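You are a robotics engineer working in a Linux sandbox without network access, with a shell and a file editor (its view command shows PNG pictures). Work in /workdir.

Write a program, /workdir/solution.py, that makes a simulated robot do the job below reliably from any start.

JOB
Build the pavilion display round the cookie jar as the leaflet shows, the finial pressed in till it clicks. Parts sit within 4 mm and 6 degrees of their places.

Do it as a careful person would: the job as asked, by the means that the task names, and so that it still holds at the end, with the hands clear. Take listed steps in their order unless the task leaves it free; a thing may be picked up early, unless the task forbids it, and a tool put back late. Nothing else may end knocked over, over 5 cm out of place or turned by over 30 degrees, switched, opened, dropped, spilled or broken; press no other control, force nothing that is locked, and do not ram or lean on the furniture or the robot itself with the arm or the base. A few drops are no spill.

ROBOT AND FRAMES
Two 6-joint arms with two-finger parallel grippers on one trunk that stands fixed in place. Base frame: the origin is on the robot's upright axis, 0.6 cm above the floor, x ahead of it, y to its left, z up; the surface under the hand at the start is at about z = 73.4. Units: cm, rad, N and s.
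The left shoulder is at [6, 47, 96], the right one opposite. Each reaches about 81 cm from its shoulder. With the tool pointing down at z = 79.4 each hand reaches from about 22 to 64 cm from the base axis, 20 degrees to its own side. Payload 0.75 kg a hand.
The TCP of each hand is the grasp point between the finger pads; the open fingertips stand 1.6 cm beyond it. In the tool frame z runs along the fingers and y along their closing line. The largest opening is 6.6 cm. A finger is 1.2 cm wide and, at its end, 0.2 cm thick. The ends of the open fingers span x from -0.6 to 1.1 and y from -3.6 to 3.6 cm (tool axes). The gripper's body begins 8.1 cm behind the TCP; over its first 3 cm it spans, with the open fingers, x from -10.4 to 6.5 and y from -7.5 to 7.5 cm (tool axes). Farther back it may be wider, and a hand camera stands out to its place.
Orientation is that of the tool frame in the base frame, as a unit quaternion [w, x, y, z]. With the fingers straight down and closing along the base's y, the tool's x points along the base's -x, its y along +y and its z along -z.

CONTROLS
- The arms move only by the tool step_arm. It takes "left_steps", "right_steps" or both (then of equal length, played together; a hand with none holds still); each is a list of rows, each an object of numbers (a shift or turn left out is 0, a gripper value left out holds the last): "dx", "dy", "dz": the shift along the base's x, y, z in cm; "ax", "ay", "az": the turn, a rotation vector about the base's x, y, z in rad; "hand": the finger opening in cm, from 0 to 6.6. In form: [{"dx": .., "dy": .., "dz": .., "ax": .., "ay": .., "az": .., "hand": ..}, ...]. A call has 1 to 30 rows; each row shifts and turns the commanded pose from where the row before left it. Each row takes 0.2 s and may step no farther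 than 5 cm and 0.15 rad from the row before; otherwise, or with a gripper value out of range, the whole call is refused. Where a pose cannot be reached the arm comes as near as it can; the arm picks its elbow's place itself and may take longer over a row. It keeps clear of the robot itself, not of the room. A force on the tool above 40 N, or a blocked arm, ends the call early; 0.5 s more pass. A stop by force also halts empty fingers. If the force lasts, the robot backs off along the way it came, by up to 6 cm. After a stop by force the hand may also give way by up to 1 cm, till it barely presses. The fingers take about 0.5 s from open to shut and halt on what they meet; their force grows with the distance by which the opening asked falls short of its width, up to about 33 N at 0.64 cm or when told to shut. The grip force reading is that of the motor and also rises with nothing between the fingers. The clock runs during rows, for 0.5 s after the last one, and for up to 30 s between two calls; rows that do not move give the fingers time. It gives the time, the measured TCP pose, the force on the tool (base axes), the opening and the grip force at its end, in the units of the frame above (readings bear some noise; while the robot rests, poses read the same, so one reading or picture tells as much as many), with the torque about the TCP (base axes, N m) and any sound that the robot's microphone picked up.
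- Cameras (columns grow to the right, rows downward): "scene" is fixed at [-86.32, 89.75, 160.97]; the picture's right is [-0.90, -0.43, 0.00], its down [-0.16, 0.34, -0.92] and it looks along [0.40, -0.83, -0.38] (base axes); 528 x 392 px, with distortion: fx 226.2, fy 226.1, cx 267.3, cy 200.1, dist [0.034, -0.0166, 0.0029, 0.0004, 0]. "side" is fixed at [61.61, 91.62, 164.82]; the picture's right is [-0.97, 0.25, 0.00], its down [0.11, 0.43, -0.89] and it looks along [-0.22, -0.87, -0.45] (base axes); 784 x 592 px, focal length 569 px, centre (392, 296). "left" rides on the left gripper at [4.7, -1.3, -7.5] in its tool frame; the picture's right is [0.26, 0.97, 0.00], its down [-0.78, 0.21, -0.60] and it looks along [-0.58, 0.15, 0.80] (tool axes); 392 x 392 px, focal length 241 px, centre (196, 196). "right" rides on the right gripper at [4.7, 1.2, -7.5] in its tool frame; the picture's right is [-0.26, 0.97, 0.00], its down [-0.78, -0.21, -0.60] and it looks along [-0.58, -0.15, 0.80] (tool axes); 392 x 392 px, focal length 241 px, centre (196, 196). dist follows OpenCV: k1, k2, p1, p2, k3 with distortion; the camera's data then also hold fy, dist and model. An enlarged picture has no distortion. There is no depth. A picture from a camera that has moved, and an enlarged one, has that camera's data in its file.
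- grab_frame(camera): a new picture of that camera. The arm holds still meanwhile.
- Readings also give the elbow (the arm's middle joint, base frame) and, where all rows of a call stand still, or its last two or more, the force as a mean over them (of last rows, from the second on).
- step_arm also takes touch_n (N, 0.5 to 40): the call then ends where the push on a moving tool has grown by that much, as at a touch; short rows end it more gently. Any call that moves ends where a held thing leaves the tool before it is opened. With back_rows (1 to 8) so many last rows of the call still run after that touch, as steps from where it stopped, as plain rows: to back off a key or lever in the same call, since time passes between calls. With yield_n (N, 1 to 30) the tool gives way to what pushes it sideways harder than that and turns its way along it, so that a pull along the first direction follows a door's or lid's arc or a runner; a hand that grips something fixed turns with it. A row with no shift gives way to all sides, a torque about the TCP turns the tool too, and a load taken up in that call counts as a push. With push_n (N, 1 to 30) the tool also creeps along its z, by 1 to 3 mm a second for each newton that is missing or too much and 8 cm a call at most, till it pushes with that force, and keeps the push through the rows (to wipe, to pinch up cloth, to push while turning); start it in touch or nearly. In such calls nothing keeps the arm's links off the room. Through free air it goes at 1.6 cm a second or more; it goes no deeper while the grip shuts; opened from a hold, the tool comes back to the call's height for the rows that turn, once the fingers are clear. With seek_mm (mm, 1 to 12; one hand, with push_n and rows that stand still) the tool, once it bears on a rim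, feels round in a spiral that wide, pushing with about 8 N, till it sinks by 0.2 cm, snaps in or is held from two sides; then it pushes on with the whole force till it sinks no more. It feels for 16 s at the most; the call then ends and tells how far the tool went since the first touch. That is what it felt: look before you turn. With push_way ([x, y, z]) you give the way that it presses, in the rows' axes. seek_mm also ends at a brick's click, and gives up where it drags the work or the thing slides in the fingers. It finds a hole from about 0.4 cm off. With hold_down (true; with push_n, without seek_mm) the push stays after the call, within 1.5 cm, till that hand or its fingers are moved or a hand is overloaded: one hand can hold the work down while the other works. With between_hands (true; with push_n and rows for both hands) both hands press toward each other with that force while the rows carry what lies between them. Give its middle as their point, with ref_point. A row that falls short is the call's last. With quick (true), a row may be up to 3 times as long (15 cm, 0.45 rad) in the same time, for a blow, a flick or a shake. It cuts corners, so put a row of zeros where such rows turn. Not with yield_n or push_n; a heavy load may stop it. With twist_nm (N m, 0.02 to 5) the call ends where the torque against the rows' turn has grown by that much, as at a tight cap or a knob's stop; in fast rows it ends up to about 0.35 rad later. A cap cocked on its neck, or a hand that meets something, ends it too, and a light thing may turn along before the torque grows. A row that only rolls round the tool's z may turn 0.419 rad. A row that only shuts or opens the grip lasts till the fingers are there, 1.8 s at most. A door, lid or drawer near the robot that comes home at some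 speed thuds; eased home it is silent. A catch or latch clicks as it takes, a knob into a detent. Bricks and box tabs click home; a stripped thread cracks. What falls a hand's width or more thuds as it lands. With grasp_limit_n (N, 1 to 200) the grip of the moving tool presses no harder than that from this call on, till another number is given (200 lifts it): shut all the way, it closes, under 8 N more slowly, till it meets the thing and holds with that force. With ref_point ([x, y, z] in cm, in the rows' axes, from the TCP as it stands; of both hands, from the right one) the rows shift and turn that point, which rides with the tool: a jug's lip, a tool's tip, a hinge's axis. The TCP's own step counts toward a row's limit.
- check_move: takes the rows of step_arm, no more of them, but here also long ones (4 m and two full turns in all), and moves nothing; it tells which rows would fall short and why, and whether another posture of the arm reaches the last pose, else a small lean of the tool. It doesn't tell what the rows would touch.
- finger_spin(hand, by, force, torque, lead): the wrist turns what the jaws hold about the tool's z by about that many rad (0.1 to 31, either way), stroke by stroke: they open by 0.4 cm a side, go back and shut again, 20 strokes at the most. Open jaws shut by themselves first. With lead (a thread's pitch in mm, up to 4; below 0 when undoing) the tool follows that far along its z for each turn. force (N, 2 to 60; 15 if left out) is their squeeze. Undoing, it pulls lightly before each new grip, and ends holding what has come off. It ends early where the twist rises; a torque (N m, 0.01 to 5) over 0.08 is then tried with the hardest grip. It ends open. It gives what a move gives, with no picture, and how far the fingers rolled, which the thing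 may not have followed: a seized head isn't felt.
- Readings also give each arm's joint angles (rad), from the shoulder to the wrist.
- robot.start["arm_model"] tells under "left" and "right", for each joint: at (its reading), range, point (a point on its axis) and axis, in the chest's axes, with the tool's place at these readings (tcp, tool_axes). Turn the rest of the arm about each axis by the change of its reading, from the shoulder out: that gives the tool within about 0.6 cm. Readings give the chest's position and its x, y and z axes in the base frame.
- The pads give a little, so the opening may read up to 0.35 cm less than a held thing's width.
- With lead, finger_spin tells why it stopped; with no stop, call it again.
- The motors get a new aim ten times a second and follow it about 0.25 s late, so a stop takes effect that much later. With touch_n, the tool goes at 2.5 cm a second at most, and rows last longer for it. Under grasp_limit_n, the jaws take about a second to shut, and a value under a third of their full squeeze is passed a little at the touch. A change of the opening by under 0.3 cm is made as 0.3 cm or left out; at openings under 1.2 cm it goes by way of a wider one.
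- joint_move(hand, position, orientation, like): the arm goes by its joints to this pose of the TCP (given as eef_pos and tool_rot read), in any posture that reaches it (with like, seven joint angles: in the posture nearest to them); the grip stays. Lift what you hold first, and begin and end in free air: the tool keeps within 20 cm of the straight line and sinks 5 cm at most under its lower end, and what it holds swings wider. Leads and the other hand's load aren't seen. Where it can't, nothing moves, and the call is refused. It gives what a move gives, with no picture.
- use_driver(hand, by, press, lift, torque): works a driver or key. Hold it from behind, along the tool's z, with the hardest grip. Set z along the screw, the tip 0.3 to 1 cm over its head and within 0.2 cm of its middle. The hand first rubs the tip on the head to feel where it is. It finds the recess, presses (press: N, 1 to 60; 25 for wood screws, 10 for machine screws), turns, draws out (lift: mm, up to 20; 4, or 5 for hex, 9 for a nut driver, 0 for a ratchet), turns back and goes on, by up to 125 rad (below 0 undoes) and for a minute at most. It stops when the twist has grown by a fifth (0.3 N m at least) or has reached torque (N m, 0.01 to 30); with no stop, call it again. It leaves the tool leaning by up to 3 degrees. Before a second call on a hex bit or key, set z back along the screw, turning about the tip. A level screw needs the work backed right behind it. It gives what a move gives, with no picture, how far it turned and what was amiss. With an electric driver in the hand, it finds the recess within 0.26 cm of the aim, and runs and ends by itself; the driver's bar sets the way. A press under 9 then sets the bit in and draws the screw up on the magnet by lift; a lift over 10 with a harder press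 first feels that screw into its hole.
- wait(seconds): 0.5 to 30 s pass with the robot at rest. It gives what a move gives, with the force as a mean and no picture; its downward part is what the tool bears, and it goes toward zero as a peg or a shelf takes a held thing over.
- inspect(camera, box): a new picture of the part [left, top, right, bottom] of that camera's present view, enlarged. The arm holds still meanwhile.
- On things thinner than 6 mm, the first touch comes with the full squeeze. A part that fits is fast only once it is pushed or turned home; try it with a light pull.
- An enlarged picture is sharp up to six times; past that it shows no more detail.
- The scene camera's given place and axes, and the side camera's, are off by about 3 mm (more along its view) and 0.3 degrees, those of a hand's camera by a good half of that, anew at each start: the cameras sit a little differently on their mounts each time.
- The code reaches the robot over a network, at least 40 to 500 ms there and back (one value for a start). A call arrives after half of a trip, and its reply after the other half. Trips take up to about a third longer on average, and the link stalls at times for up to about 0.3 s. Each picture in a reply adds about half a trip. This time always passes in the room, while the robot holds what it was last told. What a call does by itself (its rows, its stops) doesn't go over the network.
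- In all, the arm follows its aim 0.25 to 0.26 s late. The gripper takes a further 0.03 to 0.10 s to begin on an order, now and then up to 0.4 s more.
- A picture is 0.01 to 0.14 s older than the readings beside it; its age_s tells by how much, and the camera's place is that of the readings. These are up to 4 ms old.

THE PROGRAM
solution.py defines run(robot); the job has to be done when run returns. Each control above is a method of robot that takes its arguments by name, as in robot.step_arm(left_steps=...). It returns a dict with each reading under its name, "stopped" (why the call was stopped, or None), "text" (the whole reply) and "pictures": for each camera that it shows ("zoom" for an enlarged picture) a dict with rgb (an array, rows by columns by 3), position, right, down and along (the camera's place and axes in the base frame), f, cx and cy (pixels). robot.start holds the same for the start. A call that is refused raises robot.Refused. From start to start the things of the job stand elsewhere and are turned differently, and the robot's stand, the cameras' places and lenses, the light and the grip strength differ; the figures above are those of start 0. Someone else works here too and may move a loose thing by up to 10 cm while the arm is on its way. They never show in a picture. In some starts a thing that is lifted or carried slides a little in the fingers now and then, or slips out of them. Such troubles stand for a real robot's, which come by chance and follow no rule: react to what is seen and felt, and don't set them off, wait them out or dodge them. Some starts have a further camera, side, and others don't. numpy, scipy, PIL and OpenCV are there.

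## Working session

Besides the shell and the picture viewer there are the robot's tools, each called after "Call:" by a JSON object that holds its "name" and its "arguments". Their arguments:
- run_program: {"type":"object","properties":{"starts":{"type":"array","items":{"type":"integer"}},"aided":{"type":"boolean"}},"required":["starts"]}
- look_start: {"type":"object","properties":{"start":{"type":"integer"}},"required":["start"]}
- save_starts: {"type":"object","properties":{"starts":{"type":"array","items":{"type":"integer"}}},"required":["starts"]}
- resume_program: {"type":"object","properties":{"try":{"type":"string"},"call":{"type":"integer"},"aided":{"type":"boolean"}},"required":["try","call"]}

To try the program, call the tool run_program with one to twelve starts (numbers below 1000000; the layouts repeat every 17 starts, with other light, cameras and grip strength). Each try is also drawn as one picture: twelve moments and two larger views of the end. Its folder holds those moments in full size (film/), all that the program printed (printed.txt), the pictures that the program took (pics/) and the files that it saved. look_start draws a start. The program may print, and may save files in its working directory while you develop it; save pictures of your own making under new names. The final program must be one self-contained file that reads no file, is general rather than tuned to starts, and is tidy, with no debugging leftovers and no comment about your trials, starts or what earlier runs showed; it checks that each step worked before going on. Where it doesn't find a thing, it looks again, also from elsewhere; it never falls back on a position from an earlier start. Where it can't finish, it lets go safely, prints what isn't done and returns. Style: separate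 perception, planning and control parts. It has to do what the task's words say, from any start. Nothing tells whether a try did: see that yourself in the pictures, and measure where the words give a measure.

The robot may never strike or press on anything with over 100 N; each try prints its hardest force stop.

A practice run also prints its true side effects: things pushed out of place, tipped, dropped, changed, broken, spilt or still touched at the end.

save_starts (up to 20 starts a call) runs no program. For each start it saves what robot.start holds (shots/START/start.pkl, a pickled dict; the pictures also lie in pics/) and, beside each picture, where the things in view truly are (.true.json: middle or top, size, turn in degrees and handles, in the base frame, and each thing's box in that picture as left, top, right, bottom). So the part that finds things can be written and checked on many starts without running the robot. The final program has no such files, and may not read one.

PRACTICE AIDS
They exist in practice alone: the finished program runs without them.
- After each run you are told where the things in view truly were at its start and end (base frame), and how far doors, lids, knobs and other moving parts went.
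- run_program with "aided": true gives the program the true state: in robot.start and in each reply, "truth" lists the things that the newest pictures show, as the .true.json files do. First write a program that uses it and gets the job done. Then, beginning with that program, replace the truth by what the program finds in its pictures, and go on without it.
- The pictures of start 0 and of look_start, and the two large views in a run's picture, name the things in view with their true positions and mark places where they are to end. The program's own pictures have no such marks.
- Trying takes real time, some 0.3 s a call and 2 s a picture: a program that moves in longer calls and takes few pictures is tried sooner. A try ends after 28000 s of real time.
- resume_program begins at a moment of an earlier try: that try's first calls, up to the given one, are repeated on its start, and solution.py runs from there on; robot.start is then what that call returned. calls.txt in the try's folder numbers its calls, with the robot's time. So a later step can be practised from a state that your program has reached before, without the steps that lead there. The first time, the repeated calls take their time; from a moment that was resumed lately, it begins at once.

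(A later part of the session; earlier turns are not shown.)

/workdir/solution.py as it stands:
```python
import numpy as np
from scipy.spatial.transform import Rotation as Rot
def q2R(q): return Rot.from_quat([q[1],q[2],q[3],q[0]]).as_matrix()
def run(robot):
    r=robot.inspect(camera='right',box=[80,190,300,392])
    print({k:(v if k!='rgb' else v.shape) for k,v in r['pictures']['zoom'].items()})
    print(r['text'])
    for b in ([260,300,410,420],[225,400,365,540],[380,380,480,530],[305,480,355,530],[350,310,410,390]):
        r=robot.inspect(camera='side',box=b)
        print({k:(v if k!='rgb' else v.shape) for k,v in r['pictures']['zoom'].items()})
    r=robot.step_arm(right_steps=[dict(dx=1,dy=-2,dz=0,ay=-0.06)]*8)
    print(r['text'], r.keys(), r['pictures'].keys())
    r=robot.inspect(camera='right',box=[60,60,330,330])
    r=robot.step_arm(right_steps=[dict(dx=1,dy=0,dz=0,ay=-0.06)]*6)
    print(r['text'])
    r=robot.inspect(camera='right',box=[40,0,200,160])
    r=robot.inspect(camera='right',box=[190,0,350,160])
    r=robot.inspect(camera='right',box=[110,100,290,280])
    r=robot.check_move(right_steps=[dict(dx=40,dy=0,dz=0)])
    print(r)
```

Call:
{"name": "run_program", "arguments": {"starts": [0], "aided": true}}

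```text
start 0: the program ran to its end; ended at 7 s after 13 calls; force stops 0; side effects: none; picture: runs/003_start0/film.png
truly, at the start (base frame, cm): pavilion plinth middle [52.3, -35.3, 74.7], turned 176.0 degrees; post middle [30.6, 12.1, 81.9], turned -89.0 degrees; post middle [30.7, 7.6, 81.9], turned -89.0 degrees; post middle [30.8, 3.1, 81.9], turned -89.0 degrees; post middle [30.8, -1.4, 81.9], turned -89.0 degrees; cookie jar middle [35.8, -34.7, 76.2], turned -91.0 degrees; long beam middle [48.8, -13.9, 74.1], turned -125.0 degrees; long beam middle [54.8, 4.7, 74.1], turned 68.0 degrees; short beam middle [28.7, -22.1, 74.1], turned -103.0 degrees; short beam middle [66.9, -15.3, 74.1], turned 127.0 degrees; wide roof middle [49.2, -63.9, 76.0], turned 111.0 degrees; steep roof middle [28.1, -51.2, 77.9], turned -152.0 degrees; finial middle [52.7, 8.0, 74.1], turned -125.0 degrees; post holder middle [30.8, 3.1, 74.5], turned -89.0 degrees; pavilion leaflet middle [76.5, -57.1, 86.6], turned -91.0 degrees
truly, at the end (base frame, cm): pavilion plinth middle [52.3, -35.3, 74.7], turned 176.0 degrees; post middle [30.6, 12.1, 81.9], turned -89.0 degrees; post middle [30.7, 7.6, 81.9], turned -89.0 degrees; post middle [30.8, 3.1, 81.9], turned -89.0 degrees; post middle [30.8, -1.4, 81.9], turned -89.0 degrees; cookie jar middle [35.8, -34.7, 76.2], turned -91.0 degrees; long beam middle [48.8, -13.9, 74.1], turned -125.0 degrees; long beam middle [54.8, 4.7, 74.1], turned 68.0 degrees; short beam middle [28.7, -22.1, 74.1], turned -103.0 degrees; short beam middle [66.9, -15.3, 74.1], turned 127.0 degrees; wide roof middle [49.2, -63.9, 76.0], turned 111.0 degrees; steep roof middle [28.1, -51.2, 77.9], turned -152.0 degrees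; finial middle [52.7, 8.0, 74.1], turned -125.0 degrees; pavilion leaflet middle [76.5, -57.1, 86.6], turned -91.0 degrees; post holder middle [30.8, 3.1, 74.5], turned -89.0 degrees
ight joints allow a turn about the tool's z of: [3.665, -2.443]
chest position: [0.02, 0.01, 96.01]
chest axes: [[1.0, 0.0, 0.0], [0.0, 1.0, 0.0], [0.0, 0.0, 1.0]]
{'stopped': None, 'text': 'right hand would fall short: row 1 (row 1: the arm is stretched; short by 16.4 cm and 0.0 rad; no clear posture reaches the last pose from here)', 'right hand would fall short': 'row 1 (row 1: the arm is stretched; short by 16.4 cm and 0.0 rad; no clear posture reaches the last pose from here)', 'truth': [{'name': 'pavilion plinth', 'centre': [52.3, -35.3, 74.7], 'size': [20.0, 18.4, 2.8], 'yaw': 176.0, 'tilt': 0, 'foot_top_z': [73.3, 76.1]}, {'name': 'post', 'centre': [30.6, 12.1, 81.9], 'size': [2.6, 2.6, 15.5], 'yaw': -89.0, 'tilt': 0, 'foot_top_z': [74.1, 89.6]}, {'name': 'post', 'centre': [30.7, 7.6, 81.9], 'size': [2.6, 2.6, 15.5], 'yaw': -89.0, 'tilt': 0, 'foot_top_z': [74.1, 89.6]}, {'name': 'post', 'centre': [30.8, 3.1, 81.9], 'size': [2.6, 2.6, 15.5], 'yaw': -89.0, 'tilt': 0, 'foot_top_z': [74.1, 89.6]}, {'name': 'post', 'centre': [30.8, -1.4, 81.9], 'size': [2.6, 2.6, 15.5], 'yaw': -89.0, 'tilt': 0, 'foot_top_z': [74.1, 89.6]}, {'name': 'cookie jar', 'centre': [35.8, -34.7, 76.2], 'size': [5.5, 5.5, 5.7], 'yaw': -91.0, 'tilt': 0, 'foot_top_z': [73.3, 79.0]}, {'name': 'long beam', 'centre': [48.8, -13.9, 74.1], 'size': [17.0, 1.6, 1.6], 'yaw': -125.0, 'tilt': 0, 'foot_top_z': [73.3, 74.9]}, {'name': 'long beam', 'centre': [54.8, 4.7, 74.1], 'size': [17.0, 1.6, 1.6], 'yaw': 68.0, 'tilt': 0, 'foot_top_z': [73.3, 74.9]}, {'name': 'short beam', 'centre': [28.7, -22.1, 74.1], 'size': [13.0, 1.6, 1.6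], 'yaw': -103.0, 'tilt': 0, 'foot_top_z': [73.3, 74.9]}, {'name': 'short beam', 'centre': [66.9, -15.3, 74.1], 'size': [13.0, 1.6, 1.6], 'yaw': 127.0, 'tilt': 0, 'foot_top_z': [73.3, 74.9]}, {'name': 'wide roof', 'centre': [49.2, -63.9, 76.0], 'size': [21.2, 17.2, 5.4], 'yaw': 111.0, 'tilt': 0, 'foot_top_z': [73.3, 78.7]}, {'name': 'steep roof', 'centre': [28.1, -51.2, 77.9], 'size': [10.4, 8.4, 9.1], 'yaw': -152.0, 'tilt': 0, 'foot_top_z': [73.3, 82.4]}, {'name': 'finial', 'centre': [52.7, 8.0, 74.1], 'size': [1.6, 1.6, 4.4], 'yaw': -125.0, 'tilt': 90, 'foot_top_z': [73.3, 75.0]}, {'name': 'pavilion leaflet', 'centre': [76.5, -57.1, 86.6], 'size': [42.0, 19.3, 26.5], 'yaw': -91.0, 'tilt': 0, 'foot_top_z': [73.3, 99.9]}, {'name': 'post holder', 'centre': [30.8, 3.1, 74.5], 'size': [23.0, 6.0, 2.4], 'yaw': -89.0, 'tilt': 0, 'foot_top_z': [73.3, 75.7]}], 'pictures': {}}
```

```bash
cd /workdir/runs/003_start0; ls . pics film; cut -c1-400 printed.txt | head -60; cat calls.txt | cut -c1-200
```

```text
.:
calls.txt
film
film.png
pics
printed.txt
solution.py

film:
00_0s.png
01_0s.png
02_0s.png
03_6s.png
04_6s.png
05_6s.png
06_6s.png
07_6s.png
08_6s.png
09_7s.png
10_7s.png
11_7s.png

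pics:
000_left.json
000_left.png
000_right.json
000_right.png
000_scene.json
000_scene.png
000_side.json
000_side.png
001_zoom.json
001_zoom.png
002_zoom.json
002_zoom.png
003_zoom.json
003_zoom.png
004_zoom.json
004_zoom.png
005_zoom.json
005_zoom.png
006_zoom.json
006_zoom.png
008_zoom.json
008_zoom.png
011_zoom.json
011_zoom.png
012_zoom.json
012_zoom.png
013_zoom.json
013_zoom.png
{'position': array([ 35.23, -38.23, 109.62]), 'right': array([ 0.2533,  0.9674, -0.0056]), 'down': array([ 0.7833, -0.2017,  0.588 ]), 'along': array([ 0.5677, -0.1534, -0.8089]), 'f': 429.4, 'cx': 206.7, 'cy': 42.8, 'age_s': 0.123, 'rgb': (392, 392, 3)}
1.78 times; it has an f, cx and cy of its own
{'position': array([ 61.61,  91.62, 164.82]), 'right': array([-0.9686,  0.2485,  0.    ]), 'down': array([ 0.1112,  0.4335, -0.8943]), 'along': array([-0.2222, -0.8662, -0.4475]), 'f': 2807.1, 'cx': 673.2, 'cy': -19.7, 'age_s': 0.122, 'rgb': (592, 784, 3)}
{'position': array([ 61.61,  91.62, 164.82]), 'right': array([-0.9686,  0.2485,  0.    ]), 'down': array([ 0.1112,  0.4335, -0.8943]), 'along': array([-0.2222, -0.8662, -0.4475]), 'f': 2406.1, 'cx': 802.2, 'cy': -439.8, 'age_s': 0.107, 'rgb': (592, 784, 3)}
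{'position': array([ 61.61,  91.62, 164.82]), 'right': array([-0.9686,  0.2485,  0.    ]), 'down': array([ 0.1112,  0.4335, -0.8943]), 'along': array([-0.2222, -0.8662, -0.4475]), 'f': 2245.7, 'cx': 242.0, 'cy': -331.5, 'age_s': 0.127, 'rgb': (592, 784, 3)}
{'position': array([ 61.61,  91.62, 164.82]), 'right': array([-0.9686,  0.2485,  0.    ]), 'down': array([ 0.1112,  0.4335, -0.8943]), 'along': array([-0.2222, -0.8662, -0.4475]), 'f': 6737.1, 'cx': 1126.1, 'cy': -2178.6, 'age_s': 0.112, 'rgb': (592, 784, 3)}
{'position': array([ 61.61,  91.62, 164.82]), 'right': array([-0.9686,  0.2485,  0.    ]), 'down': array([ 0.1112,  0.4335, -0.8943]), 'along': array([-0.2222, -0.8662, -0.4475]), 'f': 4210.7, 'cx': 480.8, 'cy': -103.6, 'age_s': 0.118, 'rgb': (592, 784, 3)}
time_s: 3.6
left_eef_pos: [28.45, 5.9, 107.77]
left_tool_rot: [-0.004, 0.001, 1.0, 0.007]
left_contact_force: [1.9, -4.5, 3.1]
left_ft_torque: [0.19, 0.03, 0.02]
left_width: 6.6
left_grip_force: 0.0
left_joint angles: [1.072, 0.431, 0.0, 0.904, 0.0, 1.82, 1.07]
left_elbow: [14.61, 31.2, 120.8]
right_eef_pos: [47.74, -55.49, 102.38]
right_tool_rot: [0.233, -0.002, 0.972, -0.002]
right_contact_force: [0.3, 0.8, 4.3]
right_ft_torque: [0.0, 0.23, 0.03]
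right_width: 6.6
right_grip_force: 0.0
right_joint angles: [-0.251, -0.052, 0.0, 1.827, 0.14, 0.913, -0.318]
right_elbow: [10.2, -48.11, 126.29]
right joints allow a turn about the tool's z of: [3.316, -2.618]
chest position: [0.02, 0.01, 96.01]
chest axes: [[1.0, 0.0, 0.0], [0.0, 1.0, 0.0], [0.0, 0.0, 1.0]] dict_keys(['stopped', 'text', 'time_s', 'left_eef_pos', 'left_tool_rot', 'left_contact_force', 'left_ft_torque', 'left_width', 'left_grip_force', 'left_joint angles', 'left_elbow', 'right_eef_pos', 'right_tool_rot', 'right_contact_force', 'right_ft_torque', 'right_width', 'right_grip_force', 'right_joint angles', 'right_elbow', "right
time_s: 5.7
left_eef_pos: [28.45, 5.9, 107.77]
left_tool_rot: [-0.004, 0.001, 1.0, 0.007]
left_contact_force: [2.3, -4.7, 2.8]
left_ft_torque: [0.21, 0.08, 0.05]
left_width: 6.6
left_grip_force: 0.0
left_joint angles: [1.072, 0.431, 0.0, 0.904, 0.0, 1.82, 1.07]
left_elbow: [14.61, 31.2, 120.8]
right_eef_pos: [53.76, -55.6, 102.4]
right_tool_rot: [0.407, -0.003, 0.914, -0.001]
right_contact_force: [1.7, -0.6, 4.9]
right_ft_torque: [0.05, 0.22, 0.1]
right_width: 6.6
right_grip_force: 0.1
right_joint angles: [-0.257, -0.003, 0.0, 1.923, 0.461, 0.443, -0.602]
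right_elbow: [11.6, -48.52, 126.0]
right joints allow a turn about the tool's z of: [3.665, -2.443]
chest position: [0.02, 0.01, 96.01]
chest axes: [[1.0, 0.0, 0.0], [0.0, 1.0, 0.0], [0.0, 0.0, 1.0]]
{'stopped': None, 'text': 'right hand would fall short: row 1 (row 1: the arm is stretched; short by 16.4 cm and 0.0 rad; no clear posture reaches the last pose from here)', 'right hand would fall short': 'row 1 (row 1: the arm is stretched; short by 16.4 cm and 0.0 rad; no clear posture reaches the last pose from here)', 'truth': [{'name': 'pavilion plinth', 'centre': [52.3, -35.3, 74.7], 'size':
1 0.1 s inspect
2 0.3 s inspect
3 0.5 s inspect
4 0.8 s inspect
5 1.0 s inspect
6 1.2 s inspect
7 3.6 s step_arm
8 3.7 s inspect
9 5.7 s step_arm
10 5.8 s inspect
11 6.0 s inspect
12 6.3 s inspect
13 6.6 s check_move
```

```bash
cd /workdir; cat > dev/mont.py <<'E'
import sys,cv2,numpy as np,argparse,os
p=argparse.ArgumentParser();p.add_argument('out');p.add_argument('files',nargs='+');p.add_argument('-c',type=int,default=3);p.add_argument('-s',type=float,default=1);p.add_argument('-r',action='store_true')
a=p.parse_args()
ims=[]
for f in a.files:
    im=cv2.imread(f)
    if a.r: im=im[::-1,::-1].copy()
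    im=cv2.resize(im,None,fx=a.s,fy=a.s,interpolation=cv2.INTER_CUBIC if a.s>1 else cv2.INTER_AREA)
    cv2.putText(im,os.path.basename(f)[:-4],(3,14),0,0.45,(0,255,255),1)
    ims.append(im)
h=max(i.shape[0] for i in ims);w=max(i.shape[1] for i in ims)
ims=[cv2.copyMakeBorder(i,0,h-i.shape[0],0,w-i.shape[1],0) for i in ims]
while len(ims)%a.c: ims.append(ims[0]*0)
cv2.imwrite(a.out,np.vstack([np.hstack(ims[i:i+a.c]) for i in range(0,len(ims),a.c)]))
E
P=runs/003_start0/pics; python3 dev/mont.py pics/m.png $P/008_zoom.png $P/011_zoom.png $P/012_zoom.png $P/013_zoom.png -c 2 -s 1.6 -r;  python3 dev/mont.py pics/m2.png $P/00[2456]_zoom.png -c 2 -s 0.9
```

```text
(no output)
```

View /workdir/pics/m.png

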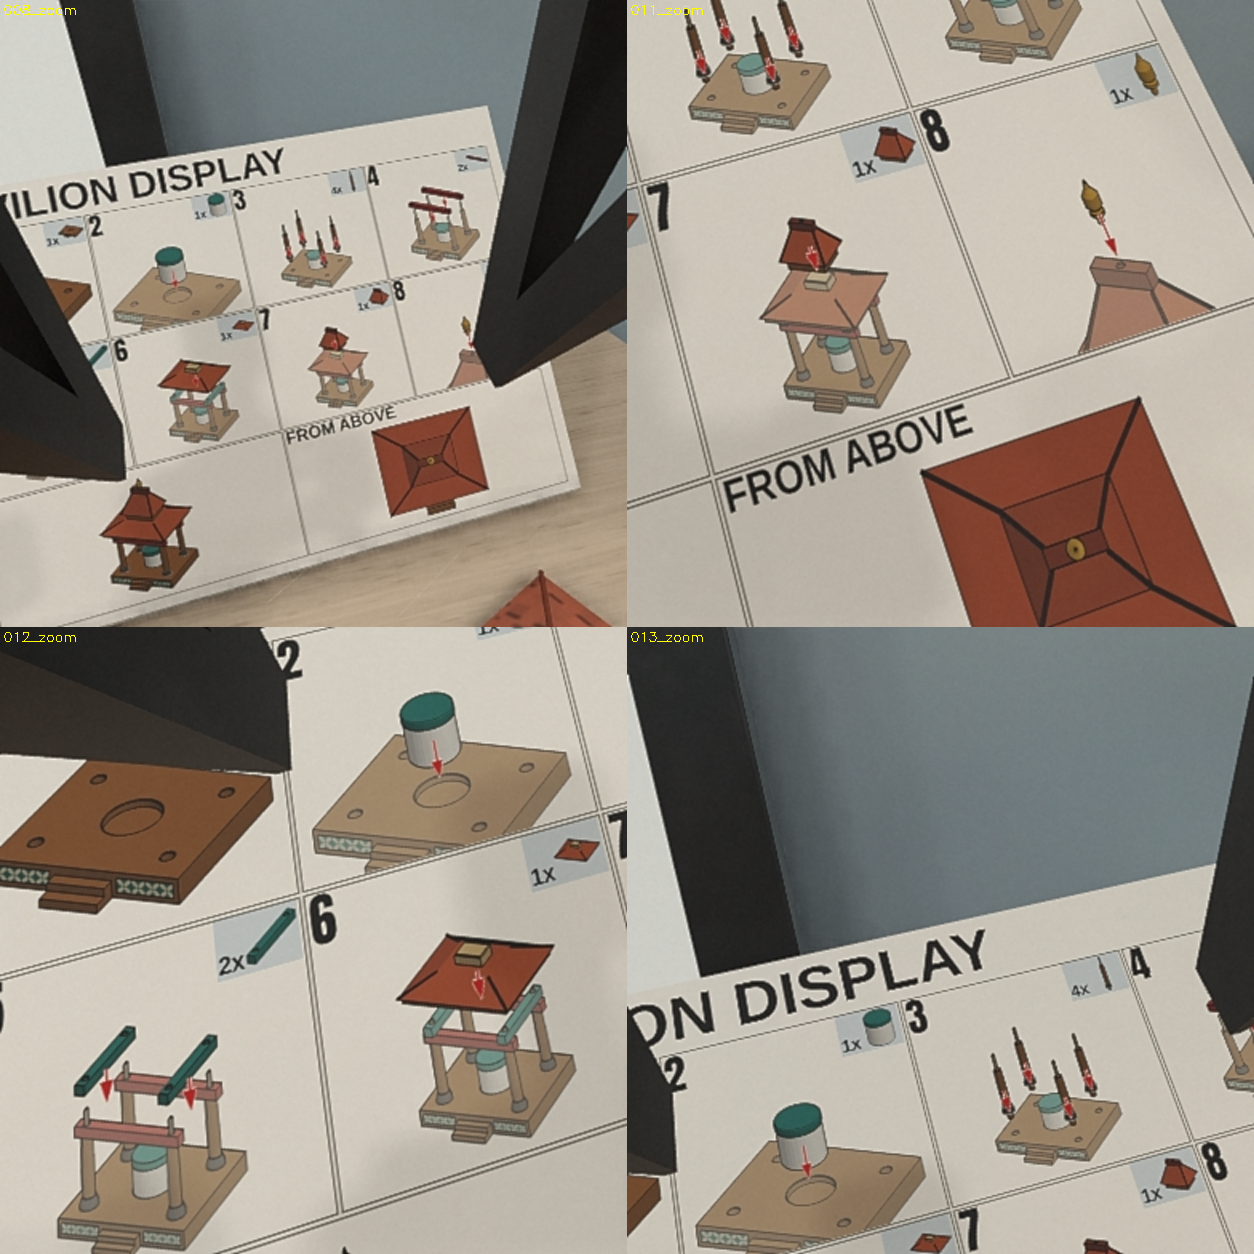

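View /workdir/pics/m2.png

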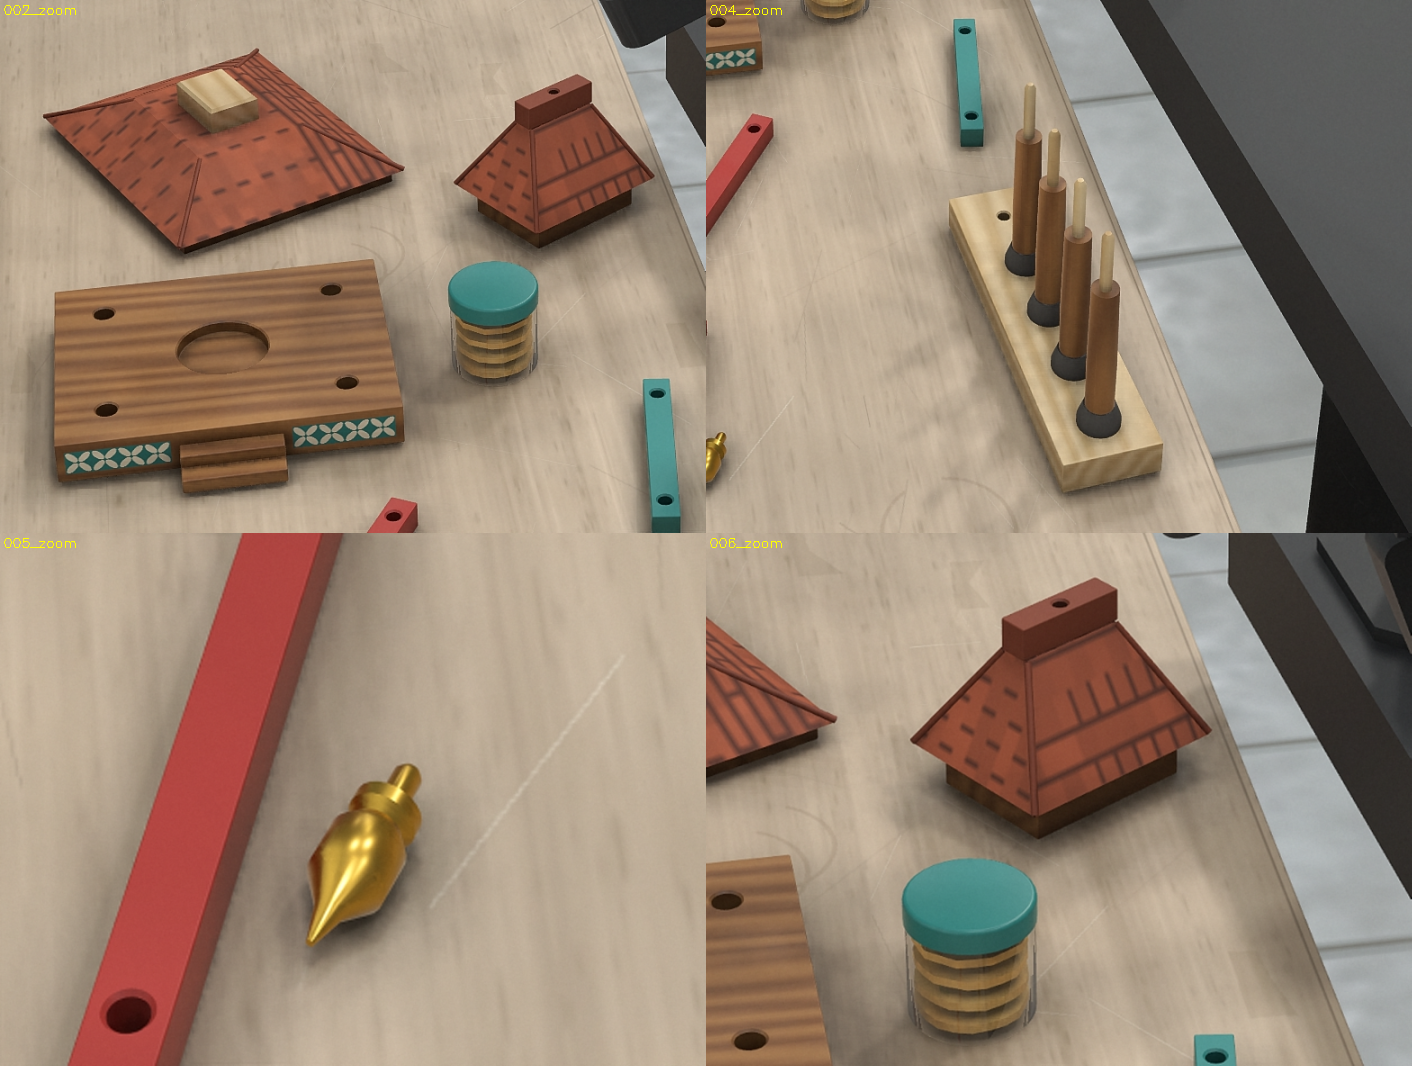

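```bash
cd /workdir; python3 dev/mont.py pics/m.png shots/{0,2,3,4,5,6,7,8,9,10,11,12,13,14,15,16}/pics/000_right.png shots/{2,3,4,5,6,7,8,9,10,11,12,13,14,16}/pics/000_left.png -c 6 -s 0.7 -r
```

```text
(no output)
```

View /workdir/pics/m.png

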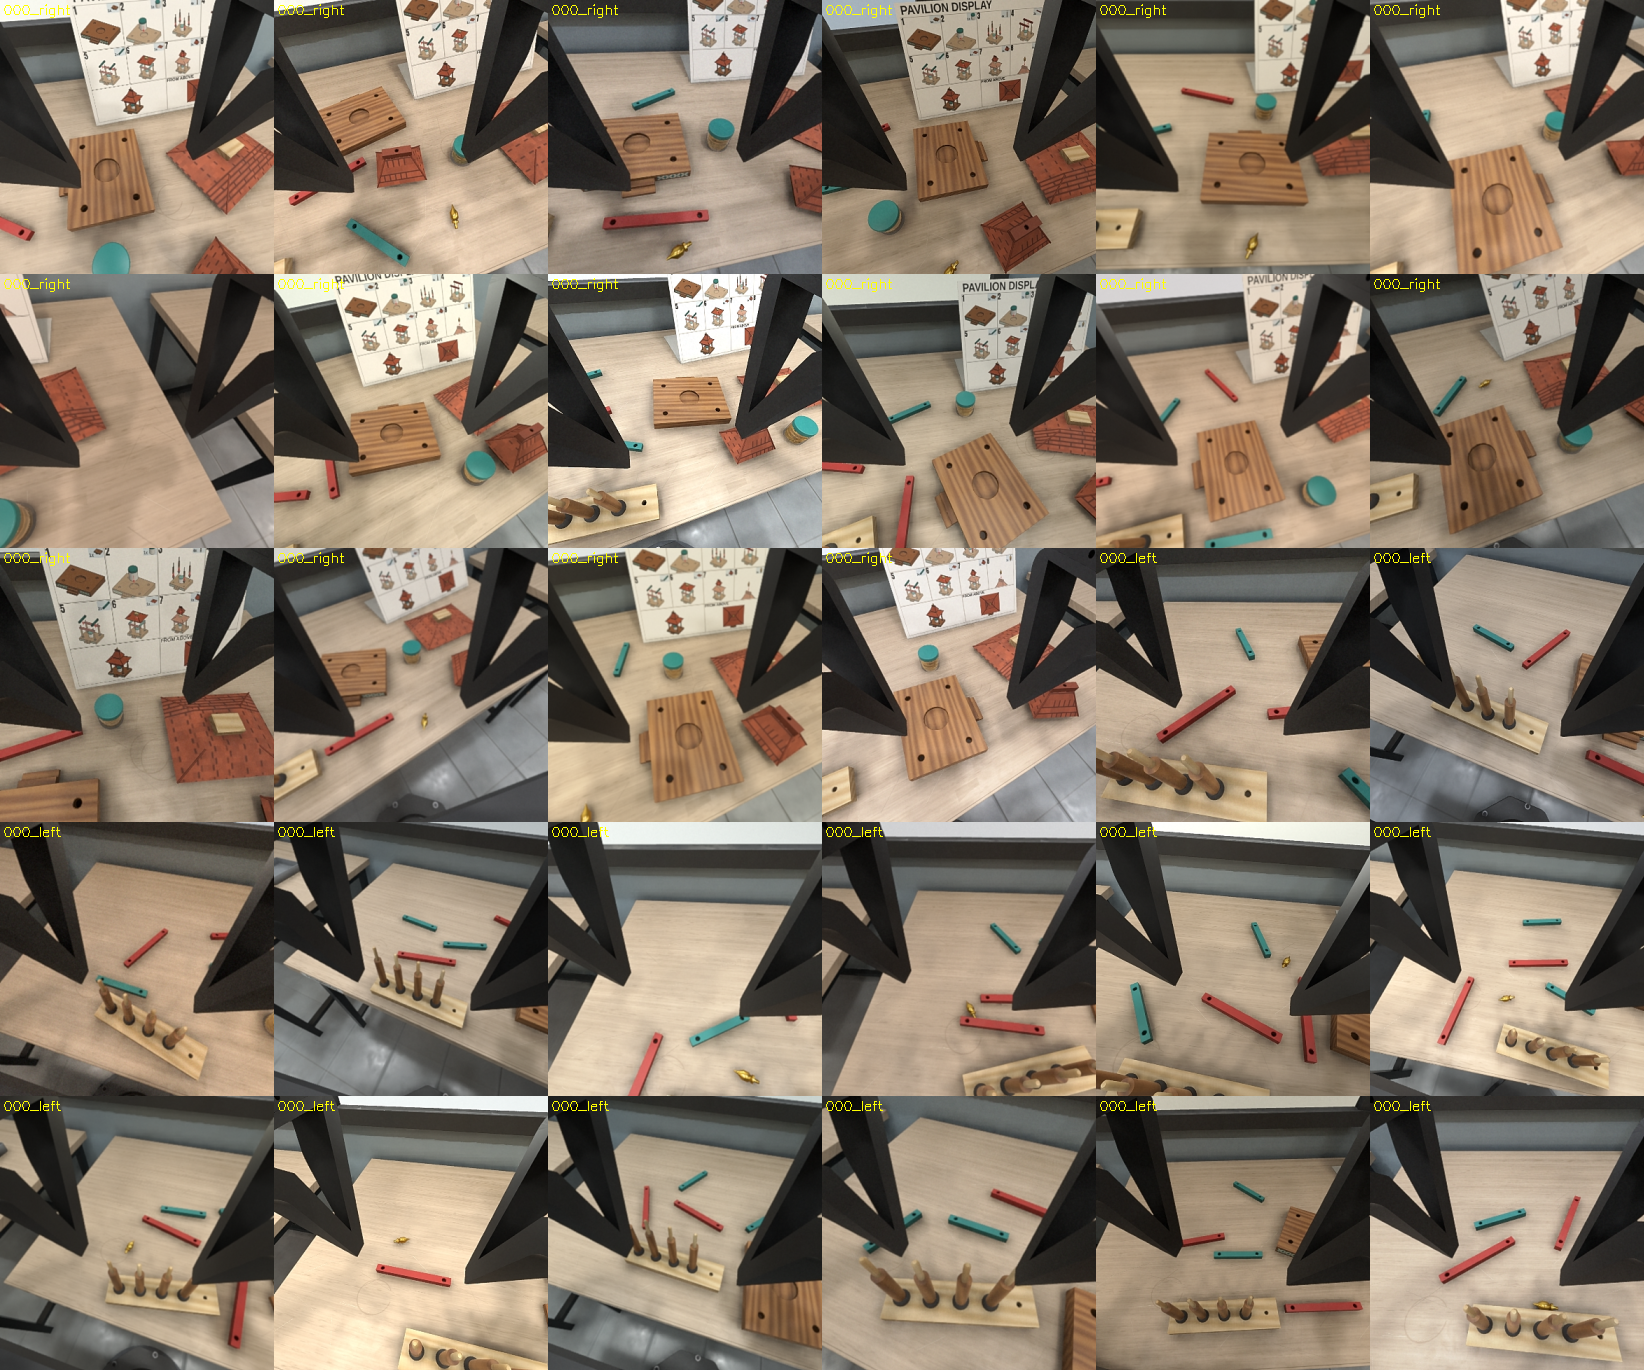

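```bash
cd /workdir; cat > dev/t1.py <<'E'
import pickle,numpy as np
from scipy.spatial.transform import Rotation as Rot
np.set_printoptions(precision=3,suppress=True,linewidth=200)
def q2R(q): return Rot.from_quat([q[1],q[2],q[3],q[0]]).as_matrix()
for s in range(17):
    d=pickle.load(open(f'shots/{s}/start.pkl','rb'))
    o=[]
    for h in ('left','right'):
        R=q2R(d[h+'_tool_rot']);p=np.array(d[h+'_eef_pos']);c=d['pictures'][h]
        o+=[R.T@(c['position']-p),R.T@c['along'],c['f'],c['cx'],c.get('dist')]
    print(s,*o)
for s in (0,3,7):
  d=pickle.load(open(f'shots/{s}/start.pkl','rb'))
  for h in ('left','right'):
    m=d['arm_model'][h];P=np.array(m['point']);A=np.array(m['axis']);t=np.array(m['tcp']);T=np.array(m['tool_axes']).T
    for i in range(7):
        if i==2: continue
        R=Rot.from_rotvec(-A[i]/np.linalg.norm(A[i])*m['at'][i]).as_matrix()
        P[i+1:]=(P[i+1:]-P[i])@R.T+P[i];A[i+1:]=A[i+1:]@R.T;t=R@(t-P[i])+P[i];T=R@T
    print(h,P.round(2).tolist(),A.round(3).tolist(),t,T.round(3).tolist())
E
python3 dev/t1.py
```

```text
0 [ 4.647 -1.245 -7.451] [-0.578  0.153  0.802] 241.0 196.0 None [ 4.696  1.288 -7.559] [-0.577 -0.152  0.803] 241.0 196.0 None
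1 [ 4.645 -1.265 -7.465] [-0.576  0.152  0.803] 241.0 196.0 None [ 4.681  1.254 -7.566] [-0.576 -0.153  0.803] 241.0 196.0 None
2 [ 4.63  -1.256 -7.452] [-0.575  0.152  0.804] 241.0 196.0 None [ 4.711  1.309 -7.553] [-0.576 -0.154  0.803] 241.0 196.0 None
3 [ 4.645 -1.235 -7.477] [-0.577  0.153  0.802] 241.0 196.0 None [ 4.703  1.29  -7.579] [-0.576 -0.152  0.803] 241.0 196.0 None
4 [ 4.625 -1.255 -7.491] [-0.576  0.152  0.803] 241.0 196.0 None [ 4.698  1.299 -7.568] [-0.577 -0.153  0.802] 241.0 196.0 None
5 [ 4.66  -1.25  -7.469] [-0.578  0.153  0.801] 241.0 196.0 None [ 4.668  1.283 -7.566] [-0.575 -0.153  0.803] 241.0 196.0 None
6 [ 4.632 -1.274 -7.462] [-0.576  0.155  0.803] 241.0 196.0 None [ 4.718  1.284 -7.566] [-0.577 -0.153  0.802] 241.0 196.0 None
7 [ 4.647 -1.234 -7.451] [-0.577  0.153  0.802] 241.0 196.0 None [ 4.7    1.322 -7.554] [-0.576 -0.154  0.803] 241.0 196.0 None
8 [ 4.657 -1.254 -7.471] [-0.575  0.154  0.803] 241.0 196.0 None [ 4.708  1.294 -7.566] [-0.575 -0.152  0.804] 241.0 196.0 None
9 [ 4.62  -1.25  -7.444] [-0.575  0.153  0.803] 241.0 196.0 None [ 4.703  1.313 -7.595] [-0.577 -0.154  0.802] 241.0 196.0 None
10 [ 4.625 -1.265 -7.475] [-0.578  0.154  0.802] 241.0 196.0 None [ 4.718  1.299 -7.573] [-0.578 -0.153  0.802] 241.0 196.0 None
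11 [ 4.61  -1.225 -7.461] [-0.576  0.151  0.803] 241.0 196.0 None [ 4.701  1.279 -7.553] [-0.576 -0.152  0.803] 241.0 196.0 None
12 [ 4.625 -1.26  -7.478] [-0.576  0.153  0.803] 241.0 196.0 None [ 4.708  1.314 -7.556] [-0.578 -0.153  0.802] 241.0 196.0 None
13 [ 4.627 -1.254 -7.496] [-0.578  0.153  0.802] 241.0 196.0 None [ 4.661  1.315 -7.576] [-0.578 -0.153  0.802] 241.0 196.0 None
14 [ 4.587 -1.234 -7.456] [-0.577  0.153  0.803] 241.0 196.0 None [ 4.715  1.284 -7.571] [-0.576 -0.152  0.803] 241.0 196.0 None
15 [ 4.625 -1.225 -7.47 ] [-0.577  0.153  0.803] 241.0 196.0 None [ 4.688  1.344 -7.561] [-0.576 -0.154  0.803] 241.0 196.0 None
16 [ 4.627 -1.249 -7.473] [-0.577  0.153  0.803] 241.0 196.0 None [ 4.665  1.269 -7.548] [-0.576 -0.153  0.803] 241.0 196.0 None
left [[6.0, 47.0, -4.81], [6.0, 47.0, 0.0], [6.0, 47.0, 0.0], [11.95, 47.0, 30.0], [11.96, 47.0, 50.0], [11.95, 46.99, 60.0], [11.95, 46.99, 70.47]] [[0.0, 0.0, -1.0], [-0.0, 1.0, 0.0], [0.0, 0.0, 0.0], [-0.0, 1.0, -0.0], [0.0, 0.0, -1.0], [-0.0, 1.0, 0.0], [-0.0, 0.0, -1.0]] [11.939 46.999 79.972] [[1.0, 0.001, -0.001], [-0.001, 1.0, -0.0], [0.001, 0.0, 1.0]]
right [[6.0, -47.0, -4.8], [6.0, -47.0, -0.0], [6.0, -47.0, -0.0], [11.95, -47.0, 30.0], [11.95, -47.0, 50.0], [11.95, -47.0, 60.0], [11.94, -47.0, 70.47]] [[0.0, 0.0, 1.0], [0.0, 1.0, 0.0], [0.0, 0.0, 0.0], [0.0, 1.0, 0.0], [-0.0, -0.0, 1.0], [0.0, 1.0, 0.0], [-0.0, -0.0, 1.0]] [ 11.938 -46.999  79.969] [[1.0, -0.001, -0.001], [0.001, 1.0, -0.0], [0.001, 0.0, 1.0]]
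left [[6.0, 47.0, -4.8], [6.0, 47.0, 0.0], [6.0, 47.0, 0.0], [11.95, 47.0, 30.0], [11.96, 47.0, 50.0], [11.96, 47.01, 60.0], [11.97, 47.01, 70.48]] [[0.0, 0.0, -1.0], [0.0, 1.0, 0.0], [0.0, 0.0, 0.0], [0.0, 1.0, -0.0], [-0.0, -0.0, -1.0], [0.0, 1.0, -0.0], [-0.0, -0.0, -1.0]] [11.958 46.999 79.976] [[1.0, 0.001, -0.001], [-0.001, 1.0, 0.0], [0.001, -0.0, 1.0]]
right [[6.0, -47.0, -4.81], [6.0, -47.0, 0.0], [6.0, -47.0, 0.0], [11.96, -47.0, 30.0], [11.96, -47.0, 50.0], [11.96, -47.0, 60.0], [11.96, -47.0, 70.48]] [[0.0, 0.0, 1.0], [0.0, 1.0, 0.0], [0.0, 0.0, 0.0], [0.0, 1.0, 0.0], [0.0, -0.0, 1.0], [-0.0, 1.0, 0.0], [0.0, -0.0, 1.0]] [ 11.949 -47.004  79.979] [[1.0, -0.001, -0.001], [0.001, 1.0, -0.0], [0.001, 0.0, 1.0]]
left [[6.0, 47.0, -4.81], [6.0, 47.0, 0.0], [6.0, 47.0, 0.0], [11.95, 47.0, 30.0], [11.94, 47.0, 50.0], [11.94, 47.0, 60.0], [11.94, 47.0, 70.48]] [[0.0, 0.0, -1.0], [-0.0, 1.0, 0.0], [0.0, 0.0, 0.0], [-0.0, 1.0, -0.0], [0.0, 0.0, -1.0], [-0.0, 1.0, 0.0], [0.0, -0.0, -1.0]] [11.928 47.003 79.979] [[1.0, 0.001, -0.001], [-0.001, 1.0, 0.0], [0.001, -0.0, 1.0]]
right [[6.0, -47.0, -4.8], [6.0, -47.0, 0.0], [6.0, -47.0, 0.0], [11.96, -47.0, 30.0], [11.95, -47.0, 50.0], [11.95, -47.0, 60.0], [11.95, -47.0, 70.48]] [[0.0, 0.0, 1.0], [-0.0, 1.0, 0.0], [0.0, 0.0, 0.0], [-0.0, 1.0, 0.0], [0.0, -0.0, 1.0], [-0.0, 1.0, 0.0], [-0.0, -0.0, 1.0]] [ 11.95  -47.005  79.972] [[1.0, -0.001, -0.001], [0.001, 1.0, -0.0], [0.001, -0.0, 1.0]]
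```

```bash
cd /workdir; cat > dev/xbase.py <<'E'
import numpy as np, pickle, time, cv2
from scipy.spatial.transform import Rotation as Rot
np.set_printoptions(precision=3,suppress=True,linewidth=200)
def q2R(q): return Rot.from_quat([q[1],q[2],q[3],q[0]]).as_matrix()
def Rz(a): c,s=np.cos(a),np.sin(a); return np.array([[c,-s,0],[s,c,0],[0,0,1.]])
def Ry(a): c,s=np.cos(a),np.sin(a); return np.array([[c,0,s],[0,1,0],[-s,0,c]])
def Rx(a): c,s=np.cos(a),np.sin(a); return np.array([[1,0,0],[0,c,-s],[0,s,c]])
def rv(R): return Rot.from_matrix(R).as_rotvec()
def ex(v): return Rot.from_rotvec(v).as_matrix()
SH={'left':np.array([6,47,96.]),'right':np.array([6,-47,96.])}
def fk(h,q):
    a,b,c,d,e,f=q
    R=Rz(a)@Ry(b+c)@Rz(d)@Ry(e)@Rz(f)
    w=SH[h]+Rz(a)@(Ry(b)@[5.95,0,30]+Ry(b+c)@[0,0,30])
    return w+19.98*R[:,2],R
def ik(h,p,R):
    w=p-19.98*R[:,2]-SH[h];a=np.arctan2(w[1],w[0]);r=np.hypot(*w[:2]);D=np.linalg.norm(w)
    L=np.hypot(5.95,30);o=np.arctan2(5.95,30)
    k=(D*D-L*L-900)/(60*L)
    if abs(k)>1: return None
    g=np.arccos(k);b=np.arctan2(r,w[2])-np.arctan2(30*np.sin(g),L+30*np.cos(g))-o;c=g+o
    M=(Rz(a)@Ry(b+c)).T@R
    s=1 if M[0,2]>0 else -1
    e=s*np.arccos(np.clip(M[2,2],-1,1));d=np.arctan2(s*M[1,2],s*M[0,2]);f=np.arctan2(s*M[2,1],-s*M[2,0])
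    return np.array([a,b,c,d,e,f])
def joints(r,h):
    q=np.array(r[h+'_joint angles'])[[0,1,3,4,5,6]]
    return q*([-1,1,1,-1,1,-1] if h=='left' else 1)
def tool(az,tilt=0,roll=0): return Rz(az)@Ry(np.pi-tilt)@Rz(roll)
CAMP={'left':np.array([4.63,-1.25,-7.47]),'right':np.array([4.7,1.3,-7.57])}
CAMD={'left':np.array([-.577,.153,.803]),'right':np.array([-.577,-.153,.803])}
class X:
    def __init__(s,robot):
        s.robot=robot;s.r=robot.start;s.log=[]
        s.cmd={h:s.pose(h) for h in SH}
    def pose(s,h): return np.array(s.r[h+'_eef_pos']),q2R(s.r[h+'_tool_rot'])
    def truth(s,name): return [t for t in s.robot.start['truth'] if t['name']==name]
    def path(s,h,poses,hand=None,**kw):
        rows=[];p0,R0=s.cmd[h]
        for p,R in poses:
            v=np.r_[p-p0,rv(R@R0.T)];p0,R0=p,R
            rows.append(dict(zip('dx dy dz ax ay az'.split(),map(float,v))))
            if hand is not None: rows[-1]['hand']=hand
        for i in range(0,len(rows),30):
            s.r=s.robot.step_arm(**{h+'_steps':rows[i:i+30]},**kw)
            if s.r['stopped']:
                print('STOP',s.r['stopped']);s.cmd[h]=s.pose(h);return False
        s.cmd[h]=(p0,R0);return True
    def line(s,h,p,R=None,step=3,hand=None,n=None,**kw):
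        p0,R0=s.cmd[h];p=np.array(p,float);R=R0 if R is None else R;v=rv(R@R0.T)
        n=n or int(max(np.linalg.norm(p-p0)/step,np.linalg.norm(v)/0.13))+1
        return s.path(h,[(p0+(p-p0)*t,ex(v*t)@R0) for t in np.arange(1,n+1)/n],hand,**kw)
    def rel(s,h,d,**kw): return s.line(h,s.cmd[h][0]+d,**kw)
    def go(s,h,p,R,hand=None):
        q0=ik(h,*s.cmd[h]);q1=ik(h,np.array(p,float),R)
        if q1 is None or abs(q1[5])>3.0 or q1[4]>2.15 or q1[1]>1.2: print('unreachable',p,q1);return False
        n=2
        while True:
            P=[fk(h,q0+(q1-q0)*t) for t in np.arange(n+1)/n]
            if all(np.linalg.norm(a[0]-b[0])<4 and np.linalg.norm(rv(a[1]@b[1].T))<0.14 for a,b in zip(P,P[1:])):break
            n+=1
        return s.path(h,P[1:],hand)
    def grip(s,h,w,**kw): s.r=s.robot.step_arm(**{h+'_steps':[dict(hand=w),{}]},**kw)
    def pic(s,h,tag='',box=None):
        if box is None: r=s.robot.grab_frame(camera=h);c=r['pictures'][h]
        else: r=s.robot.inspect(camera=h,box=[float(b) for b in box]);c=r['pictures']['zoom']
        e=dict(c,tag=tag,h=h,box=box,r={k:v for k,v in s.r.items() if k not in('pictures','text')},cmd=dict(s.cmd),truth=r.get('truth'))
        s.log.append(e);return e
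    def lookat(s,h,target,dist,tilt,roll,daz=0):
        target=np.array(target,float);v=target-SH[h];R=tool(np.arctan2(v[1],v[0])+daz,tilt,roll)
        p=target-R@(CAMP[h]+dist*CAMD[h])
        return p,R
    def err(s,h):
        p,R=s.pose(h);return np.r_[p-s.cmd[h][0],np.degrees(rv(R@s.cmd[h][1].T))]
    def save(s): pickle.dump(s.log,open('log.pkl','wb'))
E
cat > dev/x1.py <<'E'
def run(robot):
    x=X(robot);h='right';t0=time.time()
    pl=np.array(x.truth('pavilion plinth')[0]['centre'])+[0,0,1.4]
    x.go('left',[30,45,108],tool(0))
    for tilt,roll,dist in [(0,0,30),(0,0,24),(-.3,0,25),(0,.8,26),(0,1.6,26),(0.4,1.6,26),(0.4,2.8,26),(0.8,2.8,26),(1.2,2.8,28),(.3,1,30),(0,-.8,26),(0,-1.6,26),(0.4,-1.6,26),(0.4,-2.8,26),(0.8,-2.8,26),(0.3,-1,30),(0.3,0,30),(0,0,30)]:
        p,R=x.lookat(h,pl,dist,tilt,roll)
        if x.go(h,p,R):
            print(tilt,roll,dist,'q',joints(x.r,h),'err',x.err(h),'dq',joints(x.r,h)-ik(h,p,R),x.r[h+'_contact_force'],round(time.time()-t0))
            x.pic(h,'pl')
    print('small moves')
    for d in ([.05,0,0],[-.05,0,0],[0,.05,0],[0,-.05,0],[0,0,.05],[0,0,-.05]):
        for i in range(8):
            x.rel(h,d);print(d,x.pose(h)[0],x.err(h),x.r[h+'_contact_force'])
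    print(time.time()-t0)
    print(robot.grab_frame(camera=h)['text'])
    x.save()
E
cat dev/xbase.py dev/x1.py > solution.py
```

```text
(no output)
```

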